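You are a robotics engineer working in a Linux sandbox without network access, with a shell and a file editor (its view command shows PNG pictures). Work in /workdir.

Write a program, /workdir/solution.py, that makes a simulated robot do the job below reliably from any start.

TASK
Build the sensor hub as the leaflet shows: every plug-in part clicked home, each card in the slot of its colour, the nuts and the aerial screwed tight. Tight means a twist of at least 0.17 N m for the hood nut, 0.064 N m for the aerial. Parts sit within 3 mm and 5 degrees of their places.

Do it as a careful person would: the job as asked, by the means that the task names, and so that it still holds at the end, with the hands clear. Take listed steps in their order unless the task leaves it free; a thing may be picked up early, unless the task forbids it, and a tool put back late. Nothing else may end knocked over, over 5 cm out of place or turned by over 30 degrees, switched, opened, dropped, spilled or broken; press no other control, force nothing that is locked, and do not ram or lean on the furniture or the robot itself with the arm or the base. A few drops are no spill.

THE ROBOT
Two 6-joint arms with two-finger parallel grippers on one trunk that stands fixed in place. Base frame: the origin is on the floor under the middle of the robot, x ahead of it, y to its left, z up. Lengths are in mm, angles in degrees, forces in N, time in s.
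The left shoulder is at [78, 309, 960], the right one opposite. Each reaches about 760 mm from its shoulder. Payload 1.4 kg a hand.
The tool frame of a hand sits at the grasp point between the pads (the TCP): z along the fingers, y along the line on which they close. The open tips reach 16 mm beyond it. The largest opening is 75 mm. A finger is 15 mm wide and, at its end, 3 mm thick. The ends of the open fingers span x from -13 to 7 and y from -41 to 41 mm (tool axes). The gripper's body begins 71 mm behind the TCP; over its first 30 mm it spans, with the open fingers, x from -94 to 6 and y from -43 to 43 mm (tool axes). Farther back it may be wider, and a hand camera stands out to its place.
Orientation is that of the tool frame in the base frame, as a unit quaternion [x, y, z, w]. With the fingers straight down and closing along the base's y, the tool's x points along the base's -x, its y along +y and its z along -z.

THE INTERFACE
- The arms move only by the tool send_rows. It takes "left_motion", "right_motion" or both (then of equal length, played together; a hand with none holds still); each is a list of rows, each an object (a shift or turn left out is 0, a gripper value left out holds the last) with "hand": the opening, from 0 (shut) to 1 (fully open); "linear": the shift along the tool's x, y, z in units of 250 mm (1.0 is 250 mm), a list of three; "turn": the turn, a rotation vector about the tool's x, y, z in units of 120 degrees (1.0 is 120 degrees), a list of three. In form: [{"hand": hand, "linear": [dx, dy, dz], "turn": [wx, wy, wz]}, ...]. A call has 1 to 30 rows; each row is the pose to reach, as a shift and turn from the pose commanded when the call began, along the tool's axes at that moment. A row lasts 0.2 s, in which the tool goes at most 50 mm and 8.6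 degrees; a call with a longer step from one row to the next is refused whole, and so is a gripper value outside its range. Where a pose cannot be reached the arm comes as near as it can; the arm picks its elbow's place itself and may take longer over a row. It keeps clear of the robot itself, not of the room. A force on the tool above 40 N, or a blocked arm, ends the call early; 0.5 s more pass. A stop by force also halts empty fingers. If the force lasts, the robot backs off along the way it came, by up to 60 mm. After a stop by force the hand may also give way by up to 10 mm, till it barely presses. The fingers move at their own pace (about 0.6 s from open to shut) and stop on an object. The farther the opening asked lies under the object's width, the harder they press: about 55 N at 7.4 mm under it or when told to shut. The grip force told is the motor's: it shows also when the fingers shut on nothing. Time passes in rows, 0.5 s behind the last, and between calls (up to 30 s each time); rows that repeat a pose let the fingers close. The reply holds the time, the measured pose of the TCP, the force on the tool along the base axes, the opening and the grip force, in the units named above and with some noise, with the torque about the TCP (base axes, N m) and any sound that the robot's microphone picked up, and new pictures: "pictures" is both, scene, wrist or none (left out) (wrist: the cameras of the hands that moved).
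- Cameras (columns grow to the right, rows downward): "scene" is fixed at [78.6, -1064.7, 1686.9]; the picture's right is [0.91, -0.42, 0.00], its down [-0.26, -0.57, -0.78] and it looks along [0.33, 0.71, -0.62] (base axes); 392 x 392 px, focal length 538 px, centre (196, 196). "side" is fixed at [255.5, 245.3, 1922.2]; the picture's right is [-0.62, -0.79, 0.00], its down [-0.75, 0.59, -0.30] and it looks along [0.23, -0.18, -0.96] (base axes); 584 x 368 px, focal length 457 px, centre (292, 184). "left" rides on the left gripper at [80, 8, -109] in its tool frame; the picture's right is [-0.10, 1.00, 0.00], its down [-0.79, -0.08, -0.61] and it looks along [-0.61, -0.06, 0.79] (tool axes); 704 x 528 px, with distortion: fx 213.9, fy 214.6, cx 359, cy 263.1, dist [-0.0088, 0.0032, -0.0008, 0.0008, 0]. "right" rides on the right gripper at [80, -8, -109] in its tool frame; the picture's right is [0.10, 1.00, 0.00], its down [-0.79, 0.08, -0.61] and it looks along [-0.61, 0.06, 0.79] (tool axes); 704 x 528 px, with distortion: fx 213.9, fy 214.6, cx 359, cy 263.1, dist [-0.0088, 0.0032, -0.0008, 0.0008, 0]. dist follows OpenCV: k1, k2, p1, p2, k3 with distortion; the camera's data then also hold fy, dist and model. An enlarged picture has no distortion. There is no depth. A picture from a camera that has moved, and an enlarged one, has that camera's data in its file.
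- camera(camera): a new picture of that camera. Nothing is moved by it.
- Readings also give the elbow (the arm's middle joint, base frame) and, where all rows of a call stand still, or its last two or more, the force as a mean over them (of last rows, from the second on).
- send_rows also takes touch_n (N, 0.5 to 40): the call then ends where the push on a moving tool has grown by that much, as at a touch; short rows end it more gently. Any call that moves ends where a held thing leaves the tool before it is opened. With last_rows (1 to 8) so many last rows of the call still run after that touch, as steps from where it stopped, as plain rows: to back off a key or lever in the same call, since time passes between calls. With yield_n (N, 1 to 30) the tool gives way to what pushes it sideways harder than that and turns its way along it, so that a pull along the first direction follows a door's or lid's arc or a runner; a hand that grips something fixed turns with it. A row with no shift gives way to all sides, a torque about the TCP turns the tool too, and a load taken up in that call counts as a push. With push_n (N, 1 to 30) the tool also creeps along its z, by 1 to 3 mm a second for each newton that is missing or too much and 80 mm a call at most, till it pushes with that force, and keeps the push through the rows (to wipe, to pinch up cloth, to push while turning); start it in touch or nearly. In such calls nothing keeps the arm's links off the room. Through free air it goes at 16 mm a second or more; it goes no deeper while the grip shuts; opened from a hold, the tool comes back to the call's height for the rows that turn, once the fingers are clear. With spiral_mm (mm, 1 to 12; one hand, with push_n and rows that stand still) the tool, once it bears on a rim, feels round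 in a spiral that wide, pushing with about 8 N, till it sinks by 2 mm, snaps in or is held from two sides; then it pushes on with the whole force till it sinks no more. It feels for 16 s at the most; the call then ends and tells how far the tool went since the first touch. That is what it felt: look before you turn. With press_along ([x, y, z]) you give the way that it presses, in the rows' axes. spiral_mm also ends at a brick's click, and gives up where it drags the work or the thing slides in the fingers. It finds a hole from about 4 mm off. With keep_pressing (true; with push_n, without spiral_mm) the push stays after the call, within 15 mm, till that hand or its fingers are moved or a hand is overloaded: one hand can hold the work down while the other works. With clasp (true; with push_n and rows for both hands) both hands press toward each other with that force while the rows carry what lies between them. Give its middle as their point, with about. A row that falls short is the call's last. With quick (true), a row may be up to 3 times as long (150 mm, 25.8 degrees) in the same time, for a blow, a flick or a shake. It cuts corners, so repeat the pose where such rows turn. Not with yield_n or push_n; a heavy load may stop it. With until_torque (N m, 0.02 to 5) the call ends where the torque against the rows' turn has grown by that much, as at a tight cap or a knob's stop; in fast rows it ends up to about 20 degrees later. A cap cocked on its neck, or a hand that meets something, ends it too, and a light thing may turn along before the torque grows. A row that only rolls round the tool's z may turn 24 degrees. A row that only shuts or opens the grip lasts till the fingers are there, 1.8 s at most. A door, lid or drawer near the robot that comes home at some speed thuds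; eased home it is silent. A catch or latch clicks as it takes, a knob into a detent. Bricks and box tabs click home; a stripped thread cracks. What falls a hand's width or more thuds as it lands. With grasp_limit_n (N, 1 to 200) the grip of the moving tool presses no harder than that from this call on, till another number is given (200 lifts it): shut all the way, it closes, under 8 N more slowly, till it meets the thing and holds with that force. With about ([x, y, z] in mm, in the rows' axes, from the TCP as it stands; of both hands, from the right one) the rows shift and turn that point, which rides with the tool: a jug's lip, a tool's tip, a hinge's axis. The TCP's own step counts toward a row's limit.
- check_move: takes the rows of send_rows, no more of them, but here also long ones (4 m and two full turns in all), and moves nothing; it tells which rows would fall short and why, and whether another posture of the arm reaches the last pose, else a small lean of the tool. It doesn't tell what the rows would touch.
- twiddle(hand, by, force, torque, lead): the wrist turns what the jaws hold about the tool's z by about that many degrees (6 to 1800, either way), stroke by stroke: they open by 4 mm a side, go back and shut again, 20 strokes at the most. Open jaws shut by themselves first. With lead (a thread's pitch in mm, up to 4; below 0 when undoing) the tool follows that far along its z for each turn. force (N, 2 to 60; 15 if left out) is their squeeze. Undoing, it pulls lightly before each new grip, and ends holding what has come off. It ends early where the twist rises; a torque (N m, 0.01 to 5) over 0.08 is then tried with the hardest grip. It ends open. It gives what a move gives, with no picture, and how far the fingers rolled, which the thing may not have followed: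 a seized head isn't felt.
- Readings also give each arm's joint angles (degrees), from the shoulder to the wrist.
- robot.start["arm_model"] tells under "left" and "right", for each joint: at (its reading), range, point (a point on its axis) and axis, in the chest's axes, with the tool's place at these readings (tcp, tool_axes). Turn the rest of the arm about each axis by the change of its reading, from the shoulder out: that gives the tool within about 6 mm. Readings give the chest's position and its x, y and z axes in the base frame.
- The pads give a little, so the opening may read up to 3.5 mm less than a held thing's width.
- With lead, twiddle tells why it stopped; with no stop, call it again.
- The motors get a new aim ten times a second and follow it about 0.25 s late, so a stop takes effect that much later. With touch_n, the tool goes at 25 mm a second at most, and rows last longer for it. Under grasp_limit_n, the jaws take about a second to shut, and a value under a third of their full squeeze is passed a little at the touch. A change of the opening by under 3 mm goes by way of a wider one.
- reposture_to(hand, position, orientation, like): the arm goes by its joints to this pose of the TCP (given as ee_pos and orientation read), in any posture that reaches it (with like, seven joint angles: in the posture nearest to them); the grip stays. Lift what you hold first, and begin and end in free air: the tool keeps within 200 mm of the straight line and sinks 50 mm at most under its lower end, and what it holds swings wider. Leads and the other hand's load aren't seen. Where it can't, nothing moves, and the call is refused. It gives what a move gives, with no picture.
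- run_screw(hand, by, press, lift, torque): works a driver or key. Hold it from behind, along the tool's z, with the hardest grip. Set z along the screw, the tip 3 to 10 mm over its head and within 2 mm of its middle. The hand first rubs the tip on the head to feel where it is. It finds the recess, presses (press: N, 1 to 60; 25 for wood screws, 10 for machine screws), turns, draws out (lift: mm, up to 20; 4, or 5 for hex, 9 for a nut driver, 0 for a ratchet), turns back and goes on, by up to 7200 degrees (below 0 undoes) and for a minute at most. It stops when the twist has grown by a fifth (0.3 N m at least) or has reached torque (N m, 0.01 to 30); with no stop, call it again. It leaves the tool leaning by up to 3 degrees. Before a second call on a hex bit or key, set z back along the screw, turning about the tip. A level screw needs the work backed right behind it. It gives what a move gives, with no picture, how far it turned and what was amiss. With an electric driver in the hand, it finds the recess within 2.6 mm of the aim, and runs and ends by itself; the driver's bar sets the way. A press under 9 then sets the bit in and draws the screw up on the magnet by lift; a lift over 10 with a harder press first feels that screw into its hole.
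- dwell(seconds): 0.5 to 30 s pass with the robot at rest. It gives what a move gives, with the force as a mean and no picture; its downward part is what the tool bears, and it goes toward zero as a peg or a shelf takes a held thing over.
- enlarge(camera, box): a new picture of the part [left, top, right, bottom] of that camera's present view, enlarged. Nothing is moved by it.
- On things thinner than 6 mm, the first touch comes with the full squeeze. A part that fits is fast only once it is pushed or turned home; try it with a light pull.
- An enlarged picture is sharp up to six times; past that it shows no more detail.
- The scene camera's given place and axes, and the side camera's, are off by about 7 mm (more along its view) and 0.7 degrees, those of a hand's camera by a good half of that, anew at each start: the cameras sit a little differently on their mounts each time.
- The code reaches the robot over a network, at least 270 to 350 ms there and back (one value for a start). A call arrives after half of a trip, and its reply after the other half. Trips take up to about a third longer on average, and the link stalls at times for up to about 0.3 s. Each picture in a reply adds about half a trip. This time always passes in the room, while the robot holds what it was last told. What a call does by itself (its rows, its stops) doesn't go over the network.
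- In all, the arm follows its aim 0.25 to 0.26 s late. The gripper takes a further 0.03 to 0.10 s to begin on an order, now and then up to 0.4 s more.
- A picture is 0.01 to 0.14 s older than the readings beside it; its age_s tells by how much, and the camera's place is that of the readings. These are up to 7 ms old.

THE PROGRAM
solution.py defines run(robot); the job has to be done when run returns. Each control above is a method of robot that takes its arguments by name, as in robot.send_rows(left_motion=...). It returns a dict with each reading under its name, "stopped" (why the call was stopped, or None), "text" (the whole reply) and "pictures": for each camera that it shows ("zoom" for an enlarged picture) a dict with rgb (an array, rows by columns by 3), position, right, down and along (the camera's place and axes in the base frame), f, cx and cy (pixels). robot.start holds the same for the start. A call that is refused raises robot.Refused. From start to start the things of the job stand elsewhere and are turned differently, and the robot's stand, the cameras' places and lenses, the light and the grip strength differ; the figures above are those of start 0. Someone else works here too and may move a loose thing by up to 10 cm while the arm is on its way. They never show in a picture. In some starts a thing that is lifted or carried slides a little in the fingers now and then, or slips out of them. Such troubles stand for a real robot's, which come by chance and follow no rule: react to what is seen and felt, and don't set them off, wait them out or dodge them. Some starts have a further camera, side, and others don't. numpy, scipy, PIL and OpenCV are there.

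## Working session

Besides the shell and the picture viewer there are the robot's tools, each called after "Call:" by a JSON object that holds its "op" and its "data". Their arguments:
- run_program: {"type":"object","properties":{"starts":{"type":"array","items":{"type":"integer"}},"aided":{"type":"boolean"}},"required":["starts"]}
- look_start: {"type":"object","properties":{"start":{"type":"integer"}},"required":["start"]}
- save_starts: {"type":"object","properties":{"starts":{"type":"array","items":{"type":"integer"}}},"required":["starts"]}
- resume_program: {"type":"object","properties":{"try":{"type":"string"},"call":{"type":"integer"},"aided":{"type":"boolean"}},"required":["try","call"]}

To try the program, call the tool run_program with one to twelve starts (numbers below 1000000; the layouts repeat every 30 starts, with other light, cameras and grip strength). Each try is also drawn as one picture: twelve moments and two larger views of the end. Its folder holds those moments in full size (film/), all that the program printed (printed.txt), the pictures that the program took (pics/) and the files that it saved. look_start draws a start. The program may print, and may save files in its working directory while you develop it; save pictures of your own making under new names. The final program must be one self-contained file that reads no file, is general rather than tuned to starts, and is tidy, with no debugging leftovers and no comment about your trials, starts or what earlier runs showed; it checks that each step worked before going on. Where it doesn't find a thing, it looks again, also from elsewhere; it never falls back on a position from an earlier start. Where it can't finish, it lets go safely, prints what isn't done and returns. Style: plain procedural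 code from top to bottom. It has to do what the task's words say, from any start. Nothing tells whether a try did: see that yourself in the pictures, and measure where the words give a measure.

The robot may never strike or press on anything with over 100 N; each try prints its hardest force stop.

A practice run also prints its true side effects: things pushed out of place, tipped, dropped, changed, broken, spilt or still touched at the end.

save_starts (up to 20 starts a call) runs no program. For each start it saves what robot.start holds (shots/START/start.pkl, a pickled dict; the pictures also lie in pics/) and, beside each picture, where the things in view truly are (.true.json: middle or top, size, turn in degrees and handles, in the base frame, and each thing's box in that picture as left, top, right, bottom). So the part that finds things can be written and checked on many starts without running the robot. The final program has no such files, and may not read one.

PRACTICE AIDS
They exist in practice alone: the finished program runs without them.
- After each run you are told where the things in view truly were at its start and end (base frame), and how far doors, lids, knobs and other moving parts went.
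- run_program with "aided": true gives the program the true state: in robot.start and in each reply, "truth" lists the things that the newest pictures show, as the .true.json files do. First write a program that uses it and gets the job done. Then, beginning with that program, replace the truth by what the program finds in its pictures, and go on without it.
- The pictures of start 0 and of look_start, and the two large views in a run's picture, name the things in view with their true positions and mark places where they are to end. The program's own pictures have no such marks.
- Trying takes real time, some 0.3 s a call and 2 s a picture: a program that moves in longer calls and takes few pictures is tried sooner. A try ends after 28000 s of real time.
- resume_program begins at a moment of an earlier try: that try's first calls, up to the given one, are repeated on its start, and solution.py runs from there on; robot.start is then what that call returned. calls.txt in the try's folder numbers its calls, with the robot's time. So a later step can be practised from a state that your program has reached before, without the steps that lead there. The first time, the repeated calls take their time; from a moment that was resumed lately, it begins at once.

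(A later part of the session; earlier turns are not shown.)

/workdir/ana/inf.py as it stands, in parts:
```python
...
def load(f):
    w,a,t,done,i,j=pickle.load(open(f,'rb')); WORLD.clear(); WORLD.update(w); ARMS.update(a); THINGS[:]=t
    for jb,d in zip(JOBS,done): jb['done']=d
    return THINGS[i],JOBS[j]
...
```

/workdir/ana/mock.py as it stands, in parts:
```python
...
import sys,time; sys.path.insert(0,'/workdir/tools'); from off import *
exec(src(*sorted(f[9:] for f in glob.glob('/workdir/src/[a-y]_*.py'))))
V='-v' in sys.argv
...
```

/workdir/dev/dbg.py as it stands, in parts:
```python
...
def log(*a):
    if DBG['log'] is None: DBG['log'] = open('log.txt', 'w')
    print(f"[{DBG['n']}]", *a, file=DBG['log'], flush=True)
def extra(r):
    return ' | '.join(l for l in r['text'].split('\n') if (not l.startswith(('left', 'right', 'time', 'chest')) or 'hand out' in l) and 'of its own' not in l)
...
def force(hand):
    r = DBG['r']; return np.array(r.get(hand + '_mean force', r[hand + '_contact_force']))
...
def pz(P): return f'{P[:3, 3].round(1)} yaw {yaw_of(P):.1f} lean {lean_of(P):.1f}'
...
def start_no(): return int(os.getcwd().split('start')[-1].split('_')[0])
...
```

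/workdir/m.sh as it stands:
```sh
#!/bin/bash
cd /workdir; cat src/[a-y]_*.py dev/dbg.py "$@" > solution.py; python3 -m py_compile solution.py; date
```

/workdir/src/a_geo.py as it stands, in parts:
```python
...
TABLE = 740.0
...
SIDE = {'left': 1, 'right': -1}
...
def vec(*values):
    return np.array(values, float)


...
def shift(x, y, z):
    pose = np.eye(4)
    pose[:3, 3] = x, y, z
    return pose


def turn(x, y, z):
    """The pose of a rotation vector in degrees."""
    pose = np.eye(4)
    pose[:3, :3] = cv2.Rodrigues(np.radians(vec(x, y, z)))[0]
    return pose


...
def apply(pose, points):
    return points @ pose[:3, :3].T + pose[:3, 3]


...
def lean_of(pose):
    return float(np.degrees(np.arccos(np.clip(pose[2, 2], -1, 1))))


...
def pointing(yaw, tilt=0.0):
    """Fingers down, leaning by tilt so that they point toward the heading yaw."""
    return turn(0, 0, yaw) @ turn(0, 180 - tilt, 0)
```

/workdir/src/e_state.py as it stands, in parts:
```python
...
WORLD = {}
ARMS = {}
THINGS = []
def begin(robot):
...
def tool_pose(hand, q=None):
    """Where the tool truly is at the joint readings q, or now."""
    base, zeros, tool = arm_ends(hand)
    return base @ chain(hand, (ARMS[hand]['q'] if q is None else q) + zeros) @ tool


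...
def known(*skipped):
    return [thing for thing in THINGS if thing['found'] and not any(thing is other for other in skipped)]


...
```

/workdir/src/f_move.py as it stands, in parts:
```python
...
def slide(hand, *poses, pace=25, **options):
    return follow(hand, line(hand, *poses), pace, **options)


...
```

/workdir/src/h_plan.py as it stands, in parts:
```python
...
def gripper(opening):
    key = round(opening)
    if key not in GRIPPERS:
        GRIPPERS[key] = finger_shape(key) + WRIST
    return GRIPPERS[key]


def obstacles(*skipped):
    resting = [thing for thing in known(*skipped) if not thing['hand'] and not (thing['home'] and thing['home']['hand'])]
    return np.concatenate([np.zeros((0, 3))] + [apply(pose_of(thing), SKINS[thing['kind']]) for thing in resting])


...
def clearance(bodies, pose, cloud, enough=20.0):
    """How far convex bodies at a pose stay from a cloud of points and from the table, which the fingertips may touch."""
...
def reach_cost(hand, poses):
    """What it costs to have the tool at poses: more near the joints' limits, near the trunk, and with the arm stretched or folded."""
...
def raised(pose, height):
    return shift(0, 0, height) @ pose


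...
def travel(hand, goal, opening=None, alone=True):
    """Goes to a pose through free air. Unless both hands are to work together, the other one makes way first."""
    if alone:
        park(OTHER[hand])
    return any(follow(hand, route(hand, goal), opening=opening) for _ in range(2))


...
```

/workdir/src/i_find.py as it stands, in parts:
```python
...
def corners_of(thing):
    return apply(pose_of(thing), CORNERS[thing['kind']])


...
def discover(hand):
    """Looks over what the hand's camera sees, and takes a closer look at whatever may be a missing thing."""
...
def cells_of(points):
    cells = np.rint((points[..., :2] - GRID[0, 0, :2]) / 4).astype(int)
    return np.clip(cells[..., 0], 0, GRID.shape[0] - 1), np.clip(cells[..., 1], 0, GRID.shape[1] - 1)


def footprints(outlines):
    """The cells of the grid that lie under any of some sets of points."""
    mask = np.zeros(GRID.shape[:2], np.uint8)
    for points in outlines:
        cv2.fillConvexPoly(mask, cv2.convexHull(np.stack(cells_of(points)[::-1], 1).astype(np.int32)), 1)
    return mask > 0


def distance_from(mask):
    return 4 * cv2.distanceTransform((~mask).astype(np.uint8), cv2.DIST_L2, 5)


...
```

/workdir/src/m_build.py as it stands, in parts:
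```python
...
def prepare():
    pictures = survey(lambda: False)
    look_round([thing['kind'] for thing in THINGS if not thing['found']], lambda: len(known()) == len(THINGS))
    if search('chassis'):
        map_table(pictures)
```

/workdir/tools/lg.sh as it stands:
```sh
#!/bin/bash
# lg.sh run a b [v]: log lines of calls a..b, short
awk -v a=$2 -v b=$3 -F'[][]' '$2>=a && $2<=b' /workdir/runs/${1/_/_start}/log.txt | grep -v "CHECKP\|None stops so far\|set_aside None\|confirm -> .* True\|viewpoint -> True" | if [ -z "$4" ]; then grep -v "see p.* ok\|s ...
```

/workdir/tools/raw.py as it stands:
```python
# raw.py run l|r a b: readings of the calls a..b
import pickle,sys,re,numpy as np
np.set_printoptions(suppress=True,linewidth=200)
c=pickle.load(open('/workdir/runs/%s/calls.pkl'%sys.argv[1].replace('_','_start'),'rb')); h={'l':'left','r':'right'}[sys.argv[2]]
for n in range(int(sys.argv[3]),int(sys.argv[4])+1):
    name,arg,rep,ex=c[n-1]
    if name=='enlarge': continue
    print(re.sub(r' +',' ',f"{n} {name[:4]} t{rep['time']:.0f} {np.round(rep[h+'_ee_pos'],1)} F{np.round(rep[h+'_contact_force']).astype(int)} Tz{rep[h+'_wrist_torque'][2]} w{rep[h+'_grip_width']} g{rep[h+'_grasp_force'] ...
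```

View /workdir/runs/026_start272/film.png

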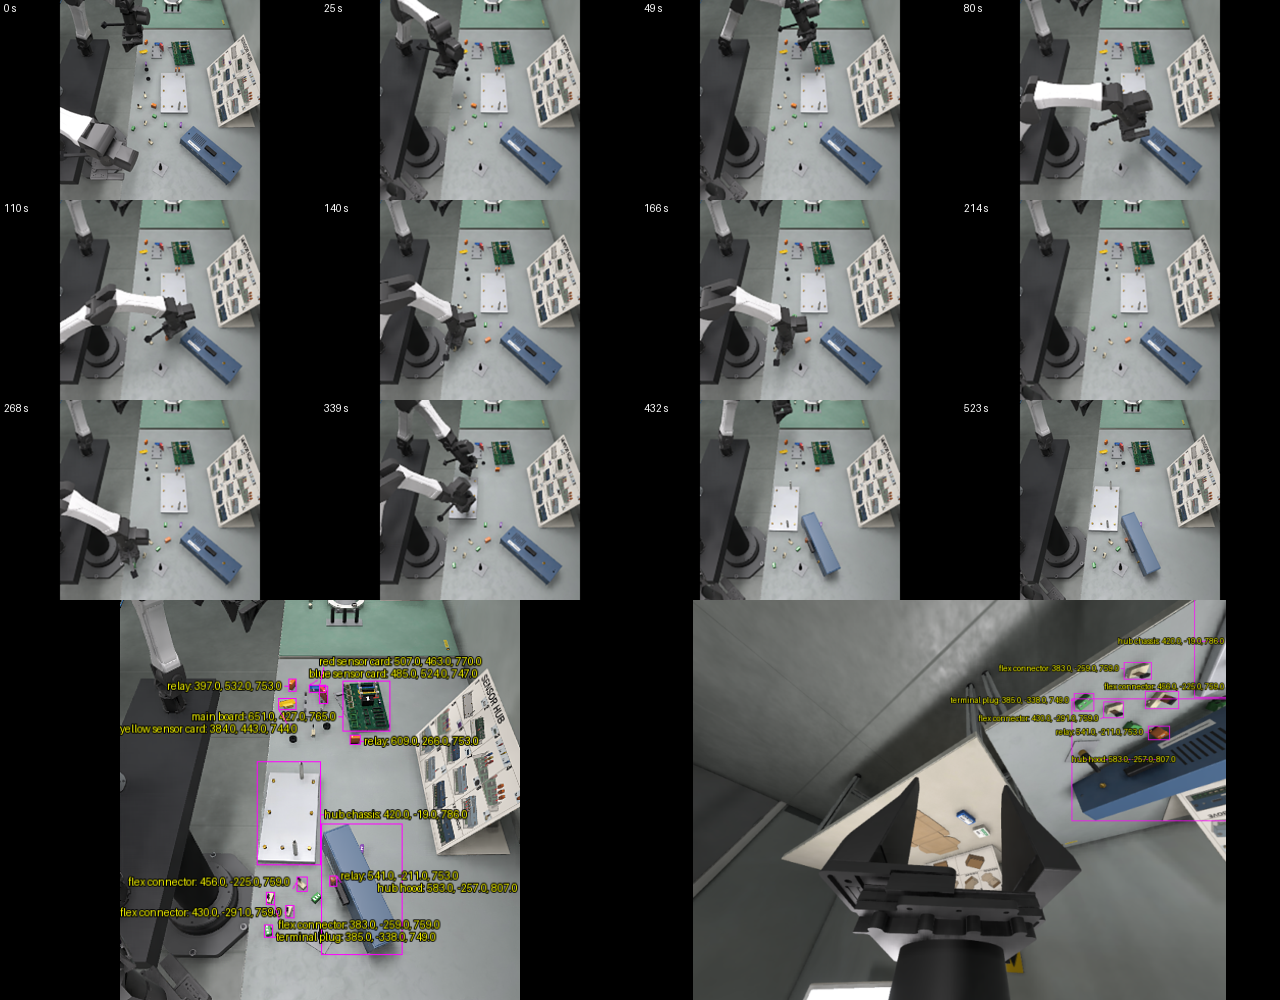

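```bash
cd /workdir; W=190 tools/lg.sh 026_289 150 186 v | grep -v "see p.* ok" | head -50; W=190 tools/lg.sh 026_289 204 305 | grep -E "pick|put_down|lose|NO" | head -30
```

```text
[152] t278 pick right relay fit w15 open31 tilt36 at [448 134.3 740 ] y-7.2 l0.0 q[44 64 58 27 67 -32]
[156] t294 settle -> [2.2 -0.4 0.2] F[2 3 -0]
[158] t298 bear -> [3.6 5.2 0.8] F[0 0 3]
[158] t298 feel_bench True dz -0.5 chi 0.7
[160] t301 settle -> [1 -1 0.2] F[2 2 -1]
[161] t302 close_on -> True width 13.8 of 15.0
[162] t304 pick -> True width 13.8
[162] t304 put_down right [522.5 -435.1 740 ] y-30.0 l0.0
[165] t311 settle -> [2.1 -0.5 0.4] F[0 0 1]
[166] t313 bear -> [1.8 3.5 0.4] F[1 -2 6]
[169] t316 pick right nut rough w24 open40 tilt20 at [505 -26 740] y-2.8 l0.1 q[32 60 64 35 90 5]
[173] t327 settle -> [2.7 0.6 0.7] F[1 1 -1]
[175] t330 bear -> [1.8 3.7 0.4] F[-1 -1 4]
[175] t330 feel_bench True dz 0.3 chi 0.3
[176] t332 settle -> [1.7 -1.5 0.5] F[-0 -1 -1]
[177] t333 close_on -> True width 21.8 of 24.0
[178] t334 pick -> True width 21.8
[178] t334 put_down right [426 -532 740] y-15.0 l0.0
[180] t341 settle -> [3.4 -1.9 0.5] F[-0 -1 0]
[181] t343 bear -> [2.3 4.5 0.2] F[-3 3 6]
[184] t346 drag [654 -82.2 735.7] y-79.7 l0.1 to [460 -40 740] y-90.0 l0.0
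[204] t385 pick right hood rough w52 open68 tilt65 at [765.7 -463.6 739.8] y-47.2 l0.0 q[-15 78 38 -1 77 -5]
[209] see p209 r hood NO sh 0.61 chi 158 srch 16 d [-7.5 -4.9 -0.8 -0.1 0.8 2.8] sd [0.7 0.5 0.3 0.2 0.2 0.2] 0.2s
[210] t406 lose hood [763 -462 780]
[210] t406 pick -> False width 67.8
[214] t414 pick right hood rough w52 open68 tilt65 at [766.6 -464.2 740 ] y-47.2 l0.1 q[-16 77 39 -2 77 -6]
[222] t429 pick -> True width 17.3
[222] t429 put_down right [634 -116 740] y75.0 l0.0
[228] see p228 r board NO sh 0.07 chi -1 srch 15 d [1 -16.5 -6.9 -0.5 0.5 -1.5] sd [17.4 2.4 3.3 1.8 0.8 1.6] 0.3s
[231] t451 pick right relay fit w15 open31 tilt0 at [521 -431 740] y-30.1 l0.0 q[-21 57 69 53 89 99]
[241] t476 pick -> True width 14.0
[241] t476 put_down right [425.7 -533 740 ] y165.0 l0.0
[248] t490 pick right flex fit w12 open28 tilt0 at [536.2 -372.6 740 ] y89.2 l0.0 q[-3 59 66 54 89 -92]
[256] t506 pick -> True width 11.0
[256] t506 put_down right [441 -324 740] y90.0 l0.0
[263] t515 pick right hood fit w56 open72 tilt48 at [644.2 -109.7 739.9] y72.9 l0.1 q[24 60 58 21 118 31]
[271] t530 pick -> True width 55.9
[271] t530 put_down right [602 -484 740] y120.0 l0.0
[278] t542 pick right hood fit w18 open34 tilt36 at [599.9 -485.4 740 ] y119.8 l0.0 q[-14 59 56 38 114 40]
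[285] t556 pick -> True width 17.6
[288] see p288 r chassis NO sh 0.00 chi -1 srch 15 d [-0 0 0 -0 -0 -0] sd [100 100 100 100 100 100] 0.1s
[291] see p291 r chassis NO sh 0.00 chi -1 srch 14 d [0 0 0 -0 -0 -0] sd [100 100 100 100 100 100] 0.1s
[294] see p294 r chassis NO sh 0.00 chi -1 srch 12 d [0 0 0 -0 -0 -0] sd [100 100 100 100 100 100] 0.1s
[294] see p294 r hood NO sh 0.81 chi 272 srch 9 d [-1 -0.7 -4.1 -0.3 0.3 0.2] sd [0.8 0.3 0.4 0.3 0.2 0.2] 0.2s
[305] t593 pick left nut fit w24 open40 tilt4 at [490.5 170.7 740 ] y30.0 l0.1 q[15 54 76 43 94 45]
```

View /workdir/runs/026_start289/film.png

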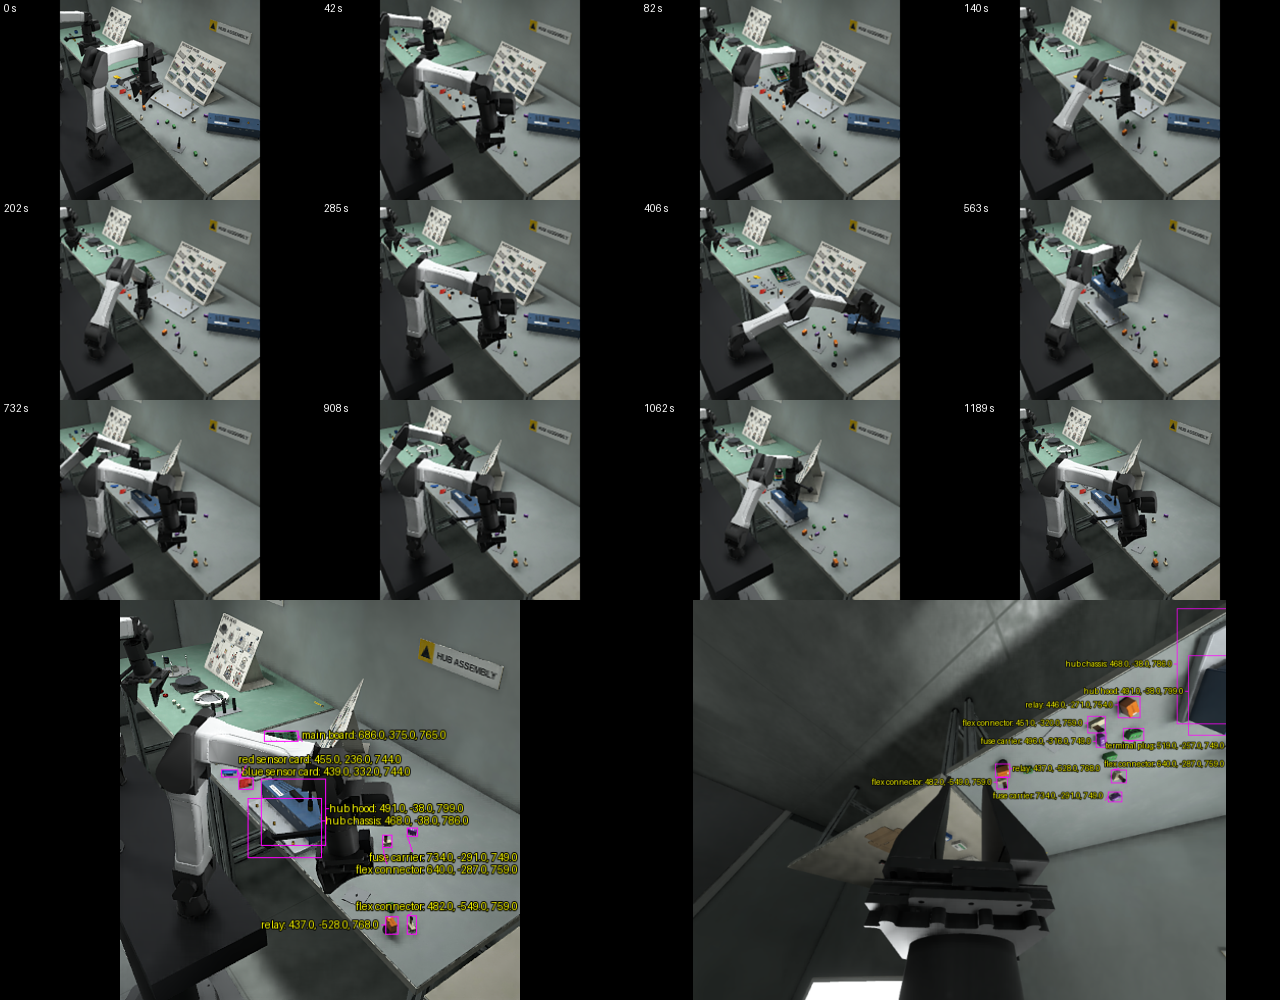

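```bash
cd /workdir; ls runs/026_start289 | grep -v "^p0" | head -30; cat runs/026_start289/printed.txt | head; ls runs/026_start289/film; python3 tools/raw.py 026_289 r 220 230;python3 tools/raw.py 026_289 r 269 277; python3 -c "
import json,glob
for s in (0,19,2):
    f=glob.glob(f'shots/{s}/pics/*scene*.true.json') or glob.glob(f'shots/{s}/**/*scene*.true.json',recursive=True)
    d=json.load(open(f[0])); print(s,[t.get('name') for t in (d if isinstance(d,list) else d.get('things',d.values()))])
"
```

```text
calls.pkl
calls.txt
ck_end.pkl
ck_j09.pkl
ck_j10.pkl
ck_j11.pkl
ck_j19.pkl
ck_placed.pkl
ck_survey.pkl
film
film.png
jobs_end.pkl
jobs_j09.pkl
jobs_j10.pkl
jobs_j11.pkl
jobs_j19.pkl
jobs_placed.pkl
jobs_survey.pkl
log.txt
pics
printed.txt
solution.py
t 1189 cpu 173 not: nut
00_0s.png
01_42s.png
02_82s.png
03_140s.png
04_202s.png
05_285s.png
06_406s.png
07_563s.png
08_732s.png
09_908s.png
10_1062s.png
11_1189s.png
220 send t425 [ 763.1 -457.7 825.2] F[-5 2 1] Tz-0.04 w67.9 g0 q6 -4.9 lag -0.0 
221 send t427 [ 764. -464.4 827.7] F[ 0 -2 1] Tz-0.15 w17.3 g57 q6 -4.7 lag -0.2 
222 send t429 [ 760. -464.5 862.1] F[ 4 -1 -3] Tz0.01 w17.3 g57 q6 -4.7 lag -0.0 
223 send t434 [ 637.9 -131.5 860.9] F[ 1 -2 0] Tz-0.06 w17.3 g57 q6 -47.2 lag 0.1 
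224 send t435 [ 637.9 -128.7 847.9] F[-4 -3 1] Tz-0.09 w17.3 g57 q6 -47.6 lag -0.5 
225 send t438 [ 639.5 -128.4 835.7] F[ 0 -4 0] Tz-0.09 w17.3 g58 q6 -47.7 lag -0.4 
226 send t439 [ 639.1 -129.1 835.5] F[-2 0 0] Tz-0.02 w31.3 g0 q6 -47.7 lag -0.0 
227 send t440 [ 641.2 -128.8 879.3] F[-3 0 0] Tz0.0 w31.3 g0 q6 -47.6 lag -0.1 
229 send t446 [ 259.7 -520.2 998.6] F[ 2 -2 2] Tz0.01 w31.3 g0 q6 -7.5 lag 0.2 
230 send t451 [ 259.3 -520.3 998.4] F[ 1 -2 1] Tz0.01 w31.3 g0 q6 -7.5 lag 0.2 
269 send t527 [642.2 -99.3 824.3] F[0 0 0] Tz0.03 w72.2 g0 q6 31.0 lag 0.5 
270 send t529 [ 642.5 -100.2 824.3] F[2 1 0] Tz0.0 w55.9 g58 q6 31.0 lag 0.5 
271 send t530 [ 638.4 -109.3 851.8] F[ 0 -1 -4] Tz-0.06 w55.9 g56 q6 30.9 lag 0.1 
272 send t535 [ 599.2 -485. 853.5] F[ 1 -1 -2] Tz-0.01 w55.9 g57 q6 -45.9 lag 0.0 
274 send t537 [ 601.2 -484.7 834.9] F[ 1 0 -1] Tz0.02 w55.9 g57 q6 -45.8 lag 0.4 
275 send t539 [ 600.6 -488. 824.1] F[-2 1 -1] Tz0.08 w55.9 g57 q6 -45.8 lag 0.0 
276 send t541 [ 600.5 -487.4 824.3] F[1 0 0] Tz0.01 w69.6 g0 q6 -45.8 lag -0.0 
277 send t542 [ 600.3 -486.5 870.3] F[-1 0 -1] Tz0.0 w69.6 g0 q6 -45.7 lag -0.1 
0 ['hub chassis', 'main board', 'hub hood', 'blue sensor card', 'yellow sensor card', 'red sensor card', 'relay', 'relay', 'relay', 'fuse carrier', 'fuse carrier', 'flex connector', 'flex connector', 'flex connector', 'flex connector', 'terminal plug']
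19 ['hub chassis', 'main board', 'hub hood', 'blue sensor card', 'yellow sensor card', 'red sensor card', 'relay', 'relay', 'relay', 'fuse carrier', 'fuse carrier', 'flex connector', 'flex connector', 'flex connector', 'flex connector', 'terminal plug']
2 ['hub chassis', 'main board', 'hub hood', 'blue sensor card', 'yellow sensor card', 'red sensor card', 'relay', 'relay', 'relay', 'fuse carrier', 'fuse carrier', 'flex connector', 'flex connector', 'flex connector', 'flex connector', 'terminal plug']
```

```bash
cd /workdir; python3 -c "
import cv2,numpy as np
fs=['06_406s','07_563s','11_1189s']
ims=[cv2.resize(cv2.imread(f'runs/026_start289/film/{f}.png'),None,fx=1.3,fy=1.3) for f in fs]
a=np.hstack(ims)
ps=[cv2.resize(cv2.imread(f'runs/026_start289/p{n:04d}.jpg'),(ims[0].shape[1],int(ims[0].shape[1]*.75))) for n in (183,228,273)]
cv2.imwrite('v/a.png',np.vstack([a,np.hstack(ps)]))
"
```

```text
[ WARN:0@0.042] global loadsave.cpp:275 findDecoder imread_('runs/026_start289/p0183.jpg'): can't open/read file: check file path/integrity
Traceback (most recent call last):
  File "<string>", line 6, in <module>
    ps=[cv2.resize(cv2.imread(f'runs/026_start289/p{n:04d}.jpg'),(ims[0].shape[1],int(ims[0].shape[1]*.75))) for n in (183,228,273)]
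        ~~~~~~~~~~^^^^^^^^^^^^^^^^^^^^^^^^^^^^^^^^^^^^^^^^^^^^^^^^^^^^^^^^^^^^^^^^^^^^^^^^^^^^^^^^^^^^^^^^^^
cv2.error: OpenCV(4.12.0) /io/opencv/modules/imgproc/src/resize.cpp:4208: error: (-215:Assertion failed) !ssize.empty() in function 'resize'
```

View /workdir/v/a.png

```text
The path /workdir/v/a.png does not exist. Please provide a valid path.
```

```bash
cd /workdir; ls runs/026_start289 | grep -E "p0(18|22|23|27).*jpg" | tr '\n' ' '; python3 -c "
import cv2,numpy as np
fs=['06_406s','07_563s','11_1189s']
ims=[cv2.resize(cv2.imread(f'runs/026_start289/film/{f}.png'),(480,480)) for f in fs]
a=np.hstack(ims)
ps=[cv2.resize(cv2.imread(f'runs/026_start289/p{n:04d}.jpg'),(480,360)) for n in (184,228,273)]
cv2.imwrite('v/a.png',np.vstack([a,np.hstack(ps)]))
"
```

```text
p0184.jpg p0187.jpg p0188.jpg p0228.jpg p0231.jpg p0234.jpg p0236.jpg p0273.jpg p0278.jpg 
```

View /workdir/v/a.png

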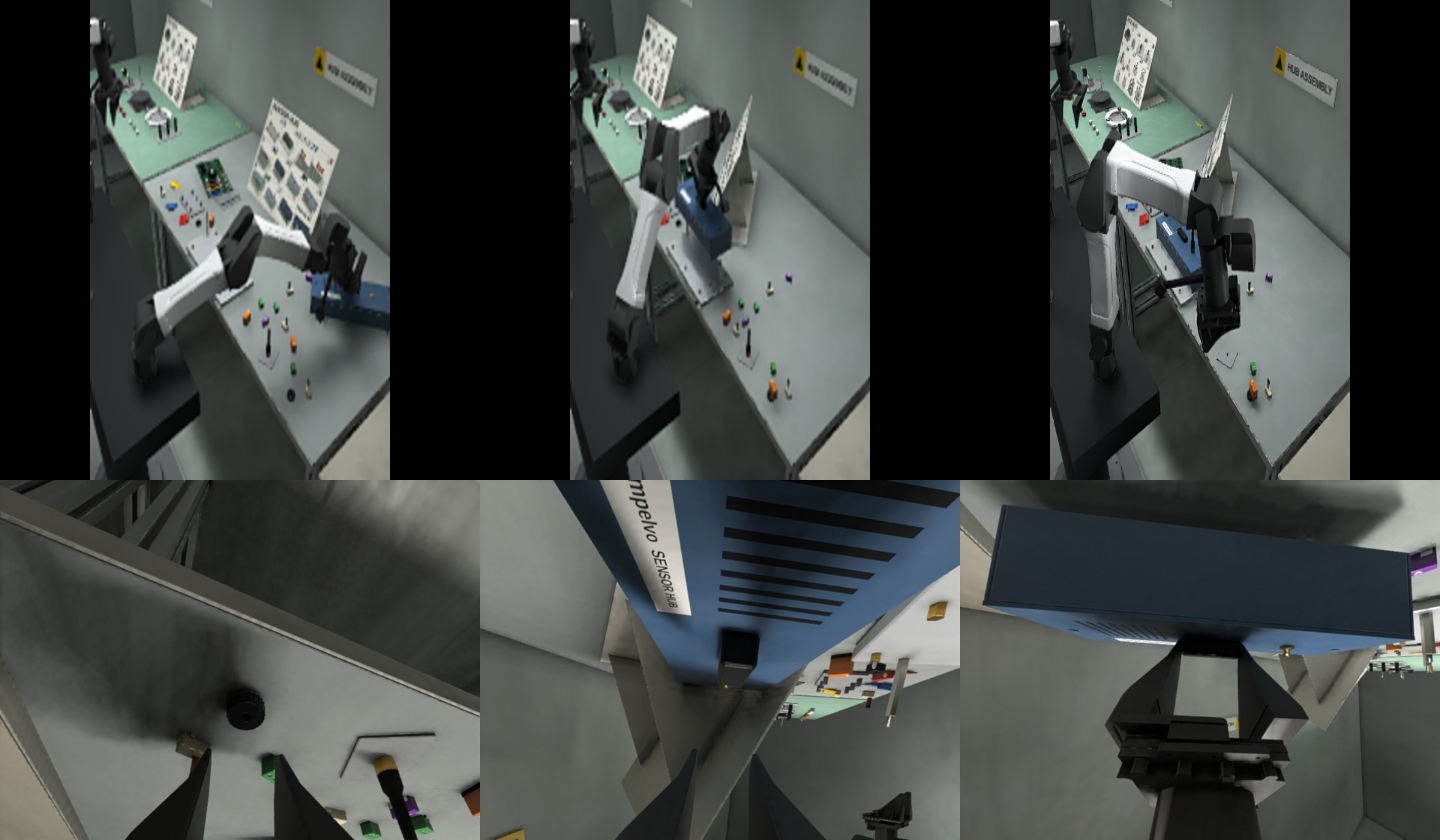

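```bash
cd /workdir; cat > ana/maps.py <<'E'
import sys,pickle,glob,numpy as np,cv2
src=''.join(open(f).read() for f in sorted(glob.glob('/workdir/src/[a-y]_*.py'))); exec(src)
ims=[]
for r in sys.argv[1:]:
    w,a,t,n=pickle.load(open('/workdir/runs/%s/ck_survey.pkl'%r.replace('_','_start'),'rb')); WORLD.clear(); WORLD.update(w); ARMS.update(a); THINGS[:]=t
    im=np.where(WORLD['bench'][...,None],(200,200,200),(60,60,60)).astype(np.uint8)
    for th in known():
        m=footprints([corners_of(th)]); im[m]=(0,140,0) if th['kind']=='board' else (200,100,0) if th['kind']=='hood' else (255,255,255) if th['kind']=='chassis' else (0,0,255)
    if 'extra' in globals(): extra(im)
    if 'tall' in WORLD: im[cells_of(WORLD['tall'])]=(0,255,255)
    for x in (400,600,800): im[int((x-150)/4),::4]=(255,0,255)
    im=np.ascontiguousarray(im[::-1,::-1]); cv2.putText(im,r,(2,12),0,0.4,(0,255,255)); ims.append(im)
while len(ims)%3: ims.append(0*ims[0])
cv2.imwrite('/workdir/v/a.png',np.vstack([np.hstack(ims[i:i+3]) for i in range(0,len(ims),3)]))
E
python3 ana/maps.py $(ls -d runs/026_* runs/025_* | sed 's/runs.//; s/_start/_/' | head -18); ls shots | tr '\n' ' '; ls shots/0 shots/0/pics
```

```text
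0 1 10 11 12 13 14 15 16 17 18 19 2 3 4 5 6 7 8 9 shots/0:
pics
start.pkl

shots/0/pics:
000_left.json
000_left.png
000_left.true.json
000_right.json
000_right.png
000_right.true.json
000_scene.json
000_scene.png
000_scene.true.json
000_side.json
000_side.png
000_side.true.json
```

View /workdir/v/a.png

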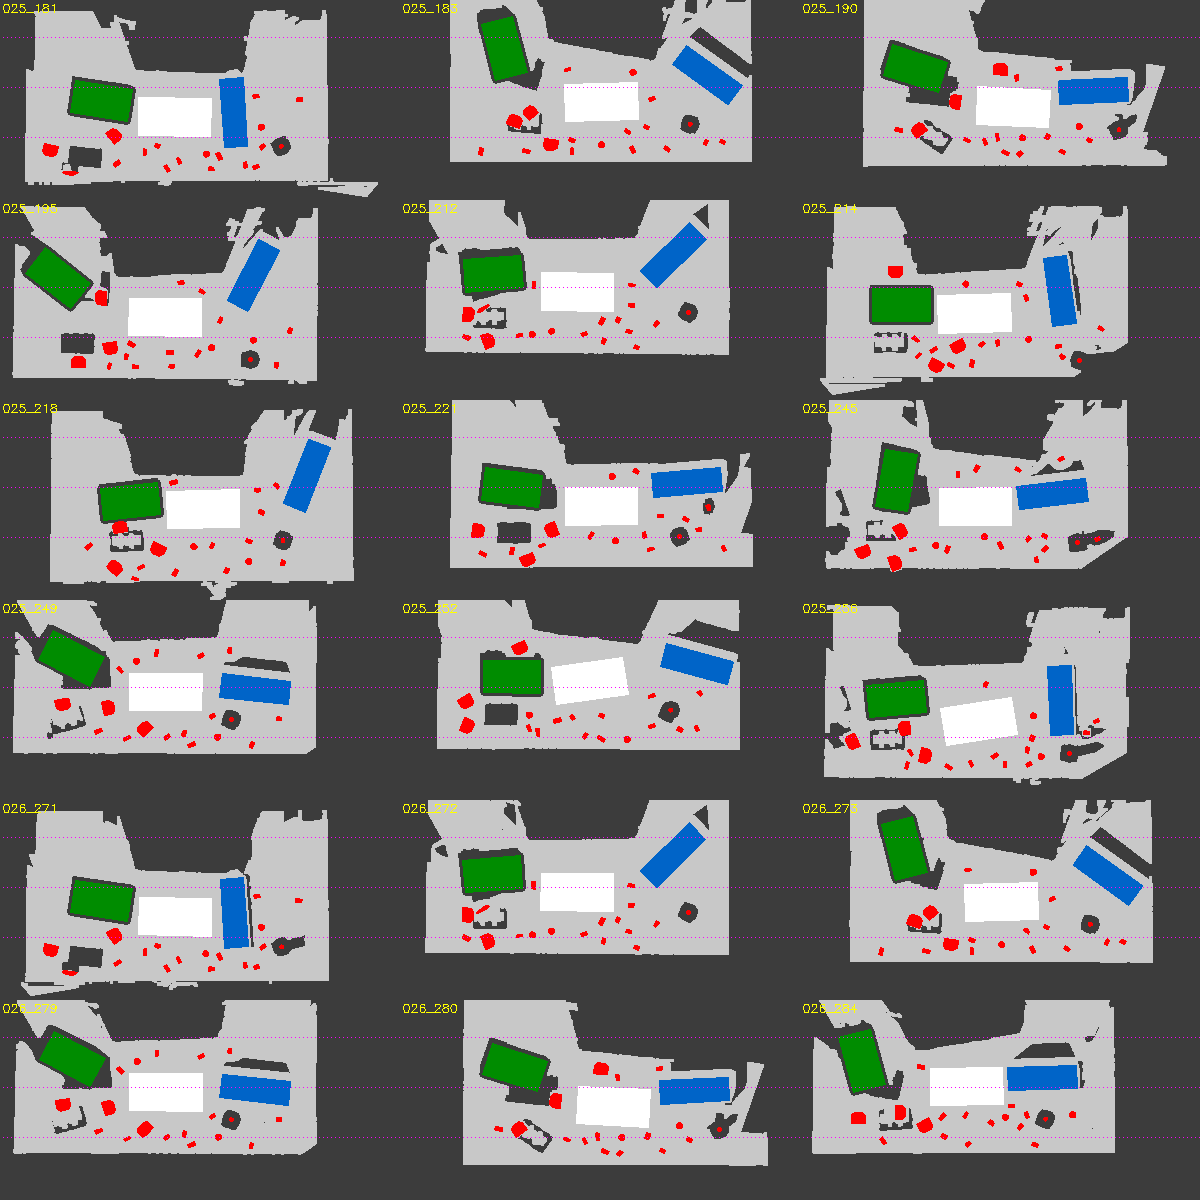

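```bash
cd /workdir; cat > dev/t13.py <<'E'
def main(robot):
    begin(robot); prepare()
    hand = 'right' if start_no() % 2 else 'left'
    cloud = obstacles(); room = distance_from(~WORLD['bench'] | footprints([corners_of(t) for t in known()]))
    for tilt, roll in ((45, 0), (62, 0), (72, 0), (82, 0), (72, 90), (72, 45)):
        best = []
        for x in range(450, 720, 20):
            for y in range(100, 640, 20):
                y *= SIDE[hand]
                out = np.degrees(np.arctan2(y - 300 * SIDE[hand], x - 60))
                for aside in (-20, 0, 20):
                    P = shift(x, y, TABLE) @ pointing(out + aside, tilt) @ turn(0, 0, roll) @ shift(-6, 0, -16)
                    pts = apply(P, np.array([(6, 0, 16), (96, 0, -94), (110, 0, -114), (50, 0, -80), (0, 60, -80), (0, -60, -80)]))
                    r = room[cells_of(pts[[0, 1, 2, 3] if roll == 0 else slice(None)])].min()
                    if r > 20 and (c := max(reach_cost(hand, raised(P, z)) for z in (0, 40, 90))) < 9:
                        best.append((c - min(r, 50) / 10, P))
        best = [b for b in sorted(best, key=first)[:60] if clearance(gripper(10), raised(b[1], 60), cloud) > 8]
        if not best: log('none', tilt, roll); continue
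        P = best[0][1]
        pts = np.concatenate([b['points'] for b in gripper(10)])
        need = TABLE - apply(P, pts)[:, 2].min()
        log('TEST', tilt, roll, pz(P), 'model touches at tip height', round(need, 1))
        travel(hand, raised(P, need + 40), 10); discover(hand)
        for z in np.arange(need + 16, max(need - 36, -12), -4):
            slide(hand, raised(P, z), pace=6); T = tool_pose(hand)
            log(f'  cmd {z:.0f} tip {apply(T, vec(6, 0, 16))[2] - TABLE:.1f} cam {apply(T, vec(96, 0, -94))[2] - TABLE:.1f} low {apply(T, pts)[:, 2].min() - TABLE:.1f} tilt {180 - lean_of(T):.1f} F', force(hand).round())
            if apply(T, vec(6, 0, 16))[2] - TABLE > z + 9: break
        slide(hand, raised(P, need + 50))
E
./m.sh dev/t13.py
```

```text
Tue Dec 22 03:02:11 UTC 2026
```

Call:
{"op": "run_program", "data": {"starts": [301]}}

```text
start 301: the program ran to its end; ended at 170 s after 116 calls; force stops 0; side effects: none; picture: runs/027_start301/film.png
truly, at the start (base frame, mm): hub chassis middle [493.0, 100.0, 786.0], turned -91.0 degrees; main board middle [559.0, 392.0, 765.0], turned -99.0 degrees; hub hood middle [509.0, -136.0, 780.0], turned -176.0 degrees; blue sensor card middle [363.0, 596.0, 744.0], turned 168.0 degrees; yellow sensor card middle [288.0, 519.0, 748.0], turned -5.0 degrees; red sensor card middle [421.0, 340.0, 744.0], turned -55.0 degrees; relay middle [287.0, 131.0, 753.0], turned -55.0 degrees; relay middle [310.0, 330.0, 753.0], turned 34.0 degrees; relay middle [336.0, -77.0, 753.0], turned -65.0 degrees; fuse carrier middle [355.0, 220.0, 749.0], turned 175.0 degrees; fuse carrier middle [320.0, 85.0, 749.0], turned -158.0 degrees; flex connector middle [294.0, -221.0, 759.0],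 turned 109.0 degrees; flex connector middle [560.0, -395.0, 759.0], turned 89.0 degrees; flex connector middle [374.0, -247.0, 759.0], turned 133.0 degrees; flex connector middle [577.0, -227.0, 759.0], turned 99.0 degrees; terminal plug middle [379.0, 170.0, 749.0], turned -102.0 degrees
truly, at the end (base frame, mm): hub chassis middle [493.0, 100.0, 786.0], turned -91.0 degrees; main board middle [559.0, 392.0, 765.0], turned -99.0 degrees; hub hood middle [509.0, -136.0, 780.0], turned -176.0 degrees; blue sensor card middle [363.0, 596.0, 744.0], turned 168.0 degrees; yellow sensor card middle [288.0, 519.0, 748.0], turned -5.0 degrees; red sensor card middle [421.0, 340.0, 744.0], turned -55.0 degrees; relay middle [287.0, 131.0, 753.0], turned -55.0 degrees; relay middle [310.0, 330.0, 753.0], turned 34.0 degrees; relay middle [336.0, -77.0, 753.0], turned -65.0 degrees; fuse carrier middle [355.0, 220.0, 749.0], turned 175.0 degrees; fuse carrier middle [320.0, 85.0, 749.0], turned -158.0 degrees; flex connector middle [294.0, -221.0, 759.0], turned 109.0 degrees; flex connector middle [560.0, -395.0, 759.0], turned 89.0 degrees; flex connector middle [374.0, -247.0, 759.0], turned 133.0 degrees; flex connector middle [577.0, -227.0, 759.0], turned 99.0 degrees; terminal plug middle [379.0, 170.0, 749.0], turned -102.0 degrees
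```

Call:
{"op": "run_program", "data": {"starts": [308]}}

```text
start 308: the program ran to its end; ended at 186 s after 121 calls; force stops 0; side effects: none; picture: runs/028_start308/film.png
truly, at the start (base frame, mm): hub chassis middle [522.0, -16.0, 786.0], turned 91.0 degrees; main board middle [556.0, 273.0, 765.0], turned -85.0 degrees; hub hood middle [654.0, -434.0, 780.0], turned 159.0 degrees; blue sensor card middle [453.0, 316.0, 747.0], turned -173.0 degrees; yellow sensor card middle [293.0, 338.0, 744.0], turned -43.0 degrees; red sensor card middle [365.0, 165.0, 744.0], turned 158.0 degrees; relay middle [378.0, 442.0, 753.0], turned 42.0 degrees; relay middle [276.0, 97.0, 753.0], turned 60.0 degrees; relay middle [632.0, 102.0, 753.0], turned 13.0 degrees; fuse carrier middle [294.0, 234.0, 749.0], turned 118.0 degrees; fuse carrier middle [248.0, 257.0, 749.0], turned -102.0 degrees; flex connector middle [378.0, -50.0, 759.0], turned -19.0 degrees; flex connector middle [395.0, -197.0, 759.0], turned -111.0 degrees; flex connector middle [597.0, -233.0, 759.0], turned -99.0 degrees; flex connector middle [615.0, -309.0, 759.0], turned 48.0 degrees; terminal plug middle [280.0, -109.0, 749.0], turned -20.0 degrees
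truly, at the end (base frame, mm): hub chassis middle [522.0, -16.0, 786.0], turned 91.0 degrees; main board middle [556.0, 273.0, 765.0], turned -85.0 degrees; hub hood middle [654.0, -434.0, 780.0], turned 159.0 degrees; blue sensor card middle [453.0, 316.0, 747.0], turned -173.0 degrees; yellow sensor card middle [293.0, 338.0, 744.0], turned -43.0 degrees; red sensor card middle [365.0, 165.0, 744.0], turned 158.0 degrees; relay middle [378.0, 442.0, 753.0], turned 42.0 degrees; relay middle [276.0, 97.0, 753.0], turned 60.0 degrees; relay middle [632.0, 102.0, 753.0], turned 13.0 degrees; fuse carrier middle [294.0, 234.0, 749.0], turned 118.0 degrees; fuse carrier middle [248.0, 257.0, 749.0], turned -102.0 degrees; flex connector middle [378.0, -50.0, 759.0], turned -19.0 degrees; flex connector middle [395.0, -197.0, 759.0], turned -111.0 degrees; flex connector middle [597.0, -233.0, 759.0], turned -99.0 degrees; flex connector middle [615.0, -309.0, 759.0], turned 48.0 degrees; terminal plug middle [280.0, -109.0, 749.0], turned -20.0 degrees
```

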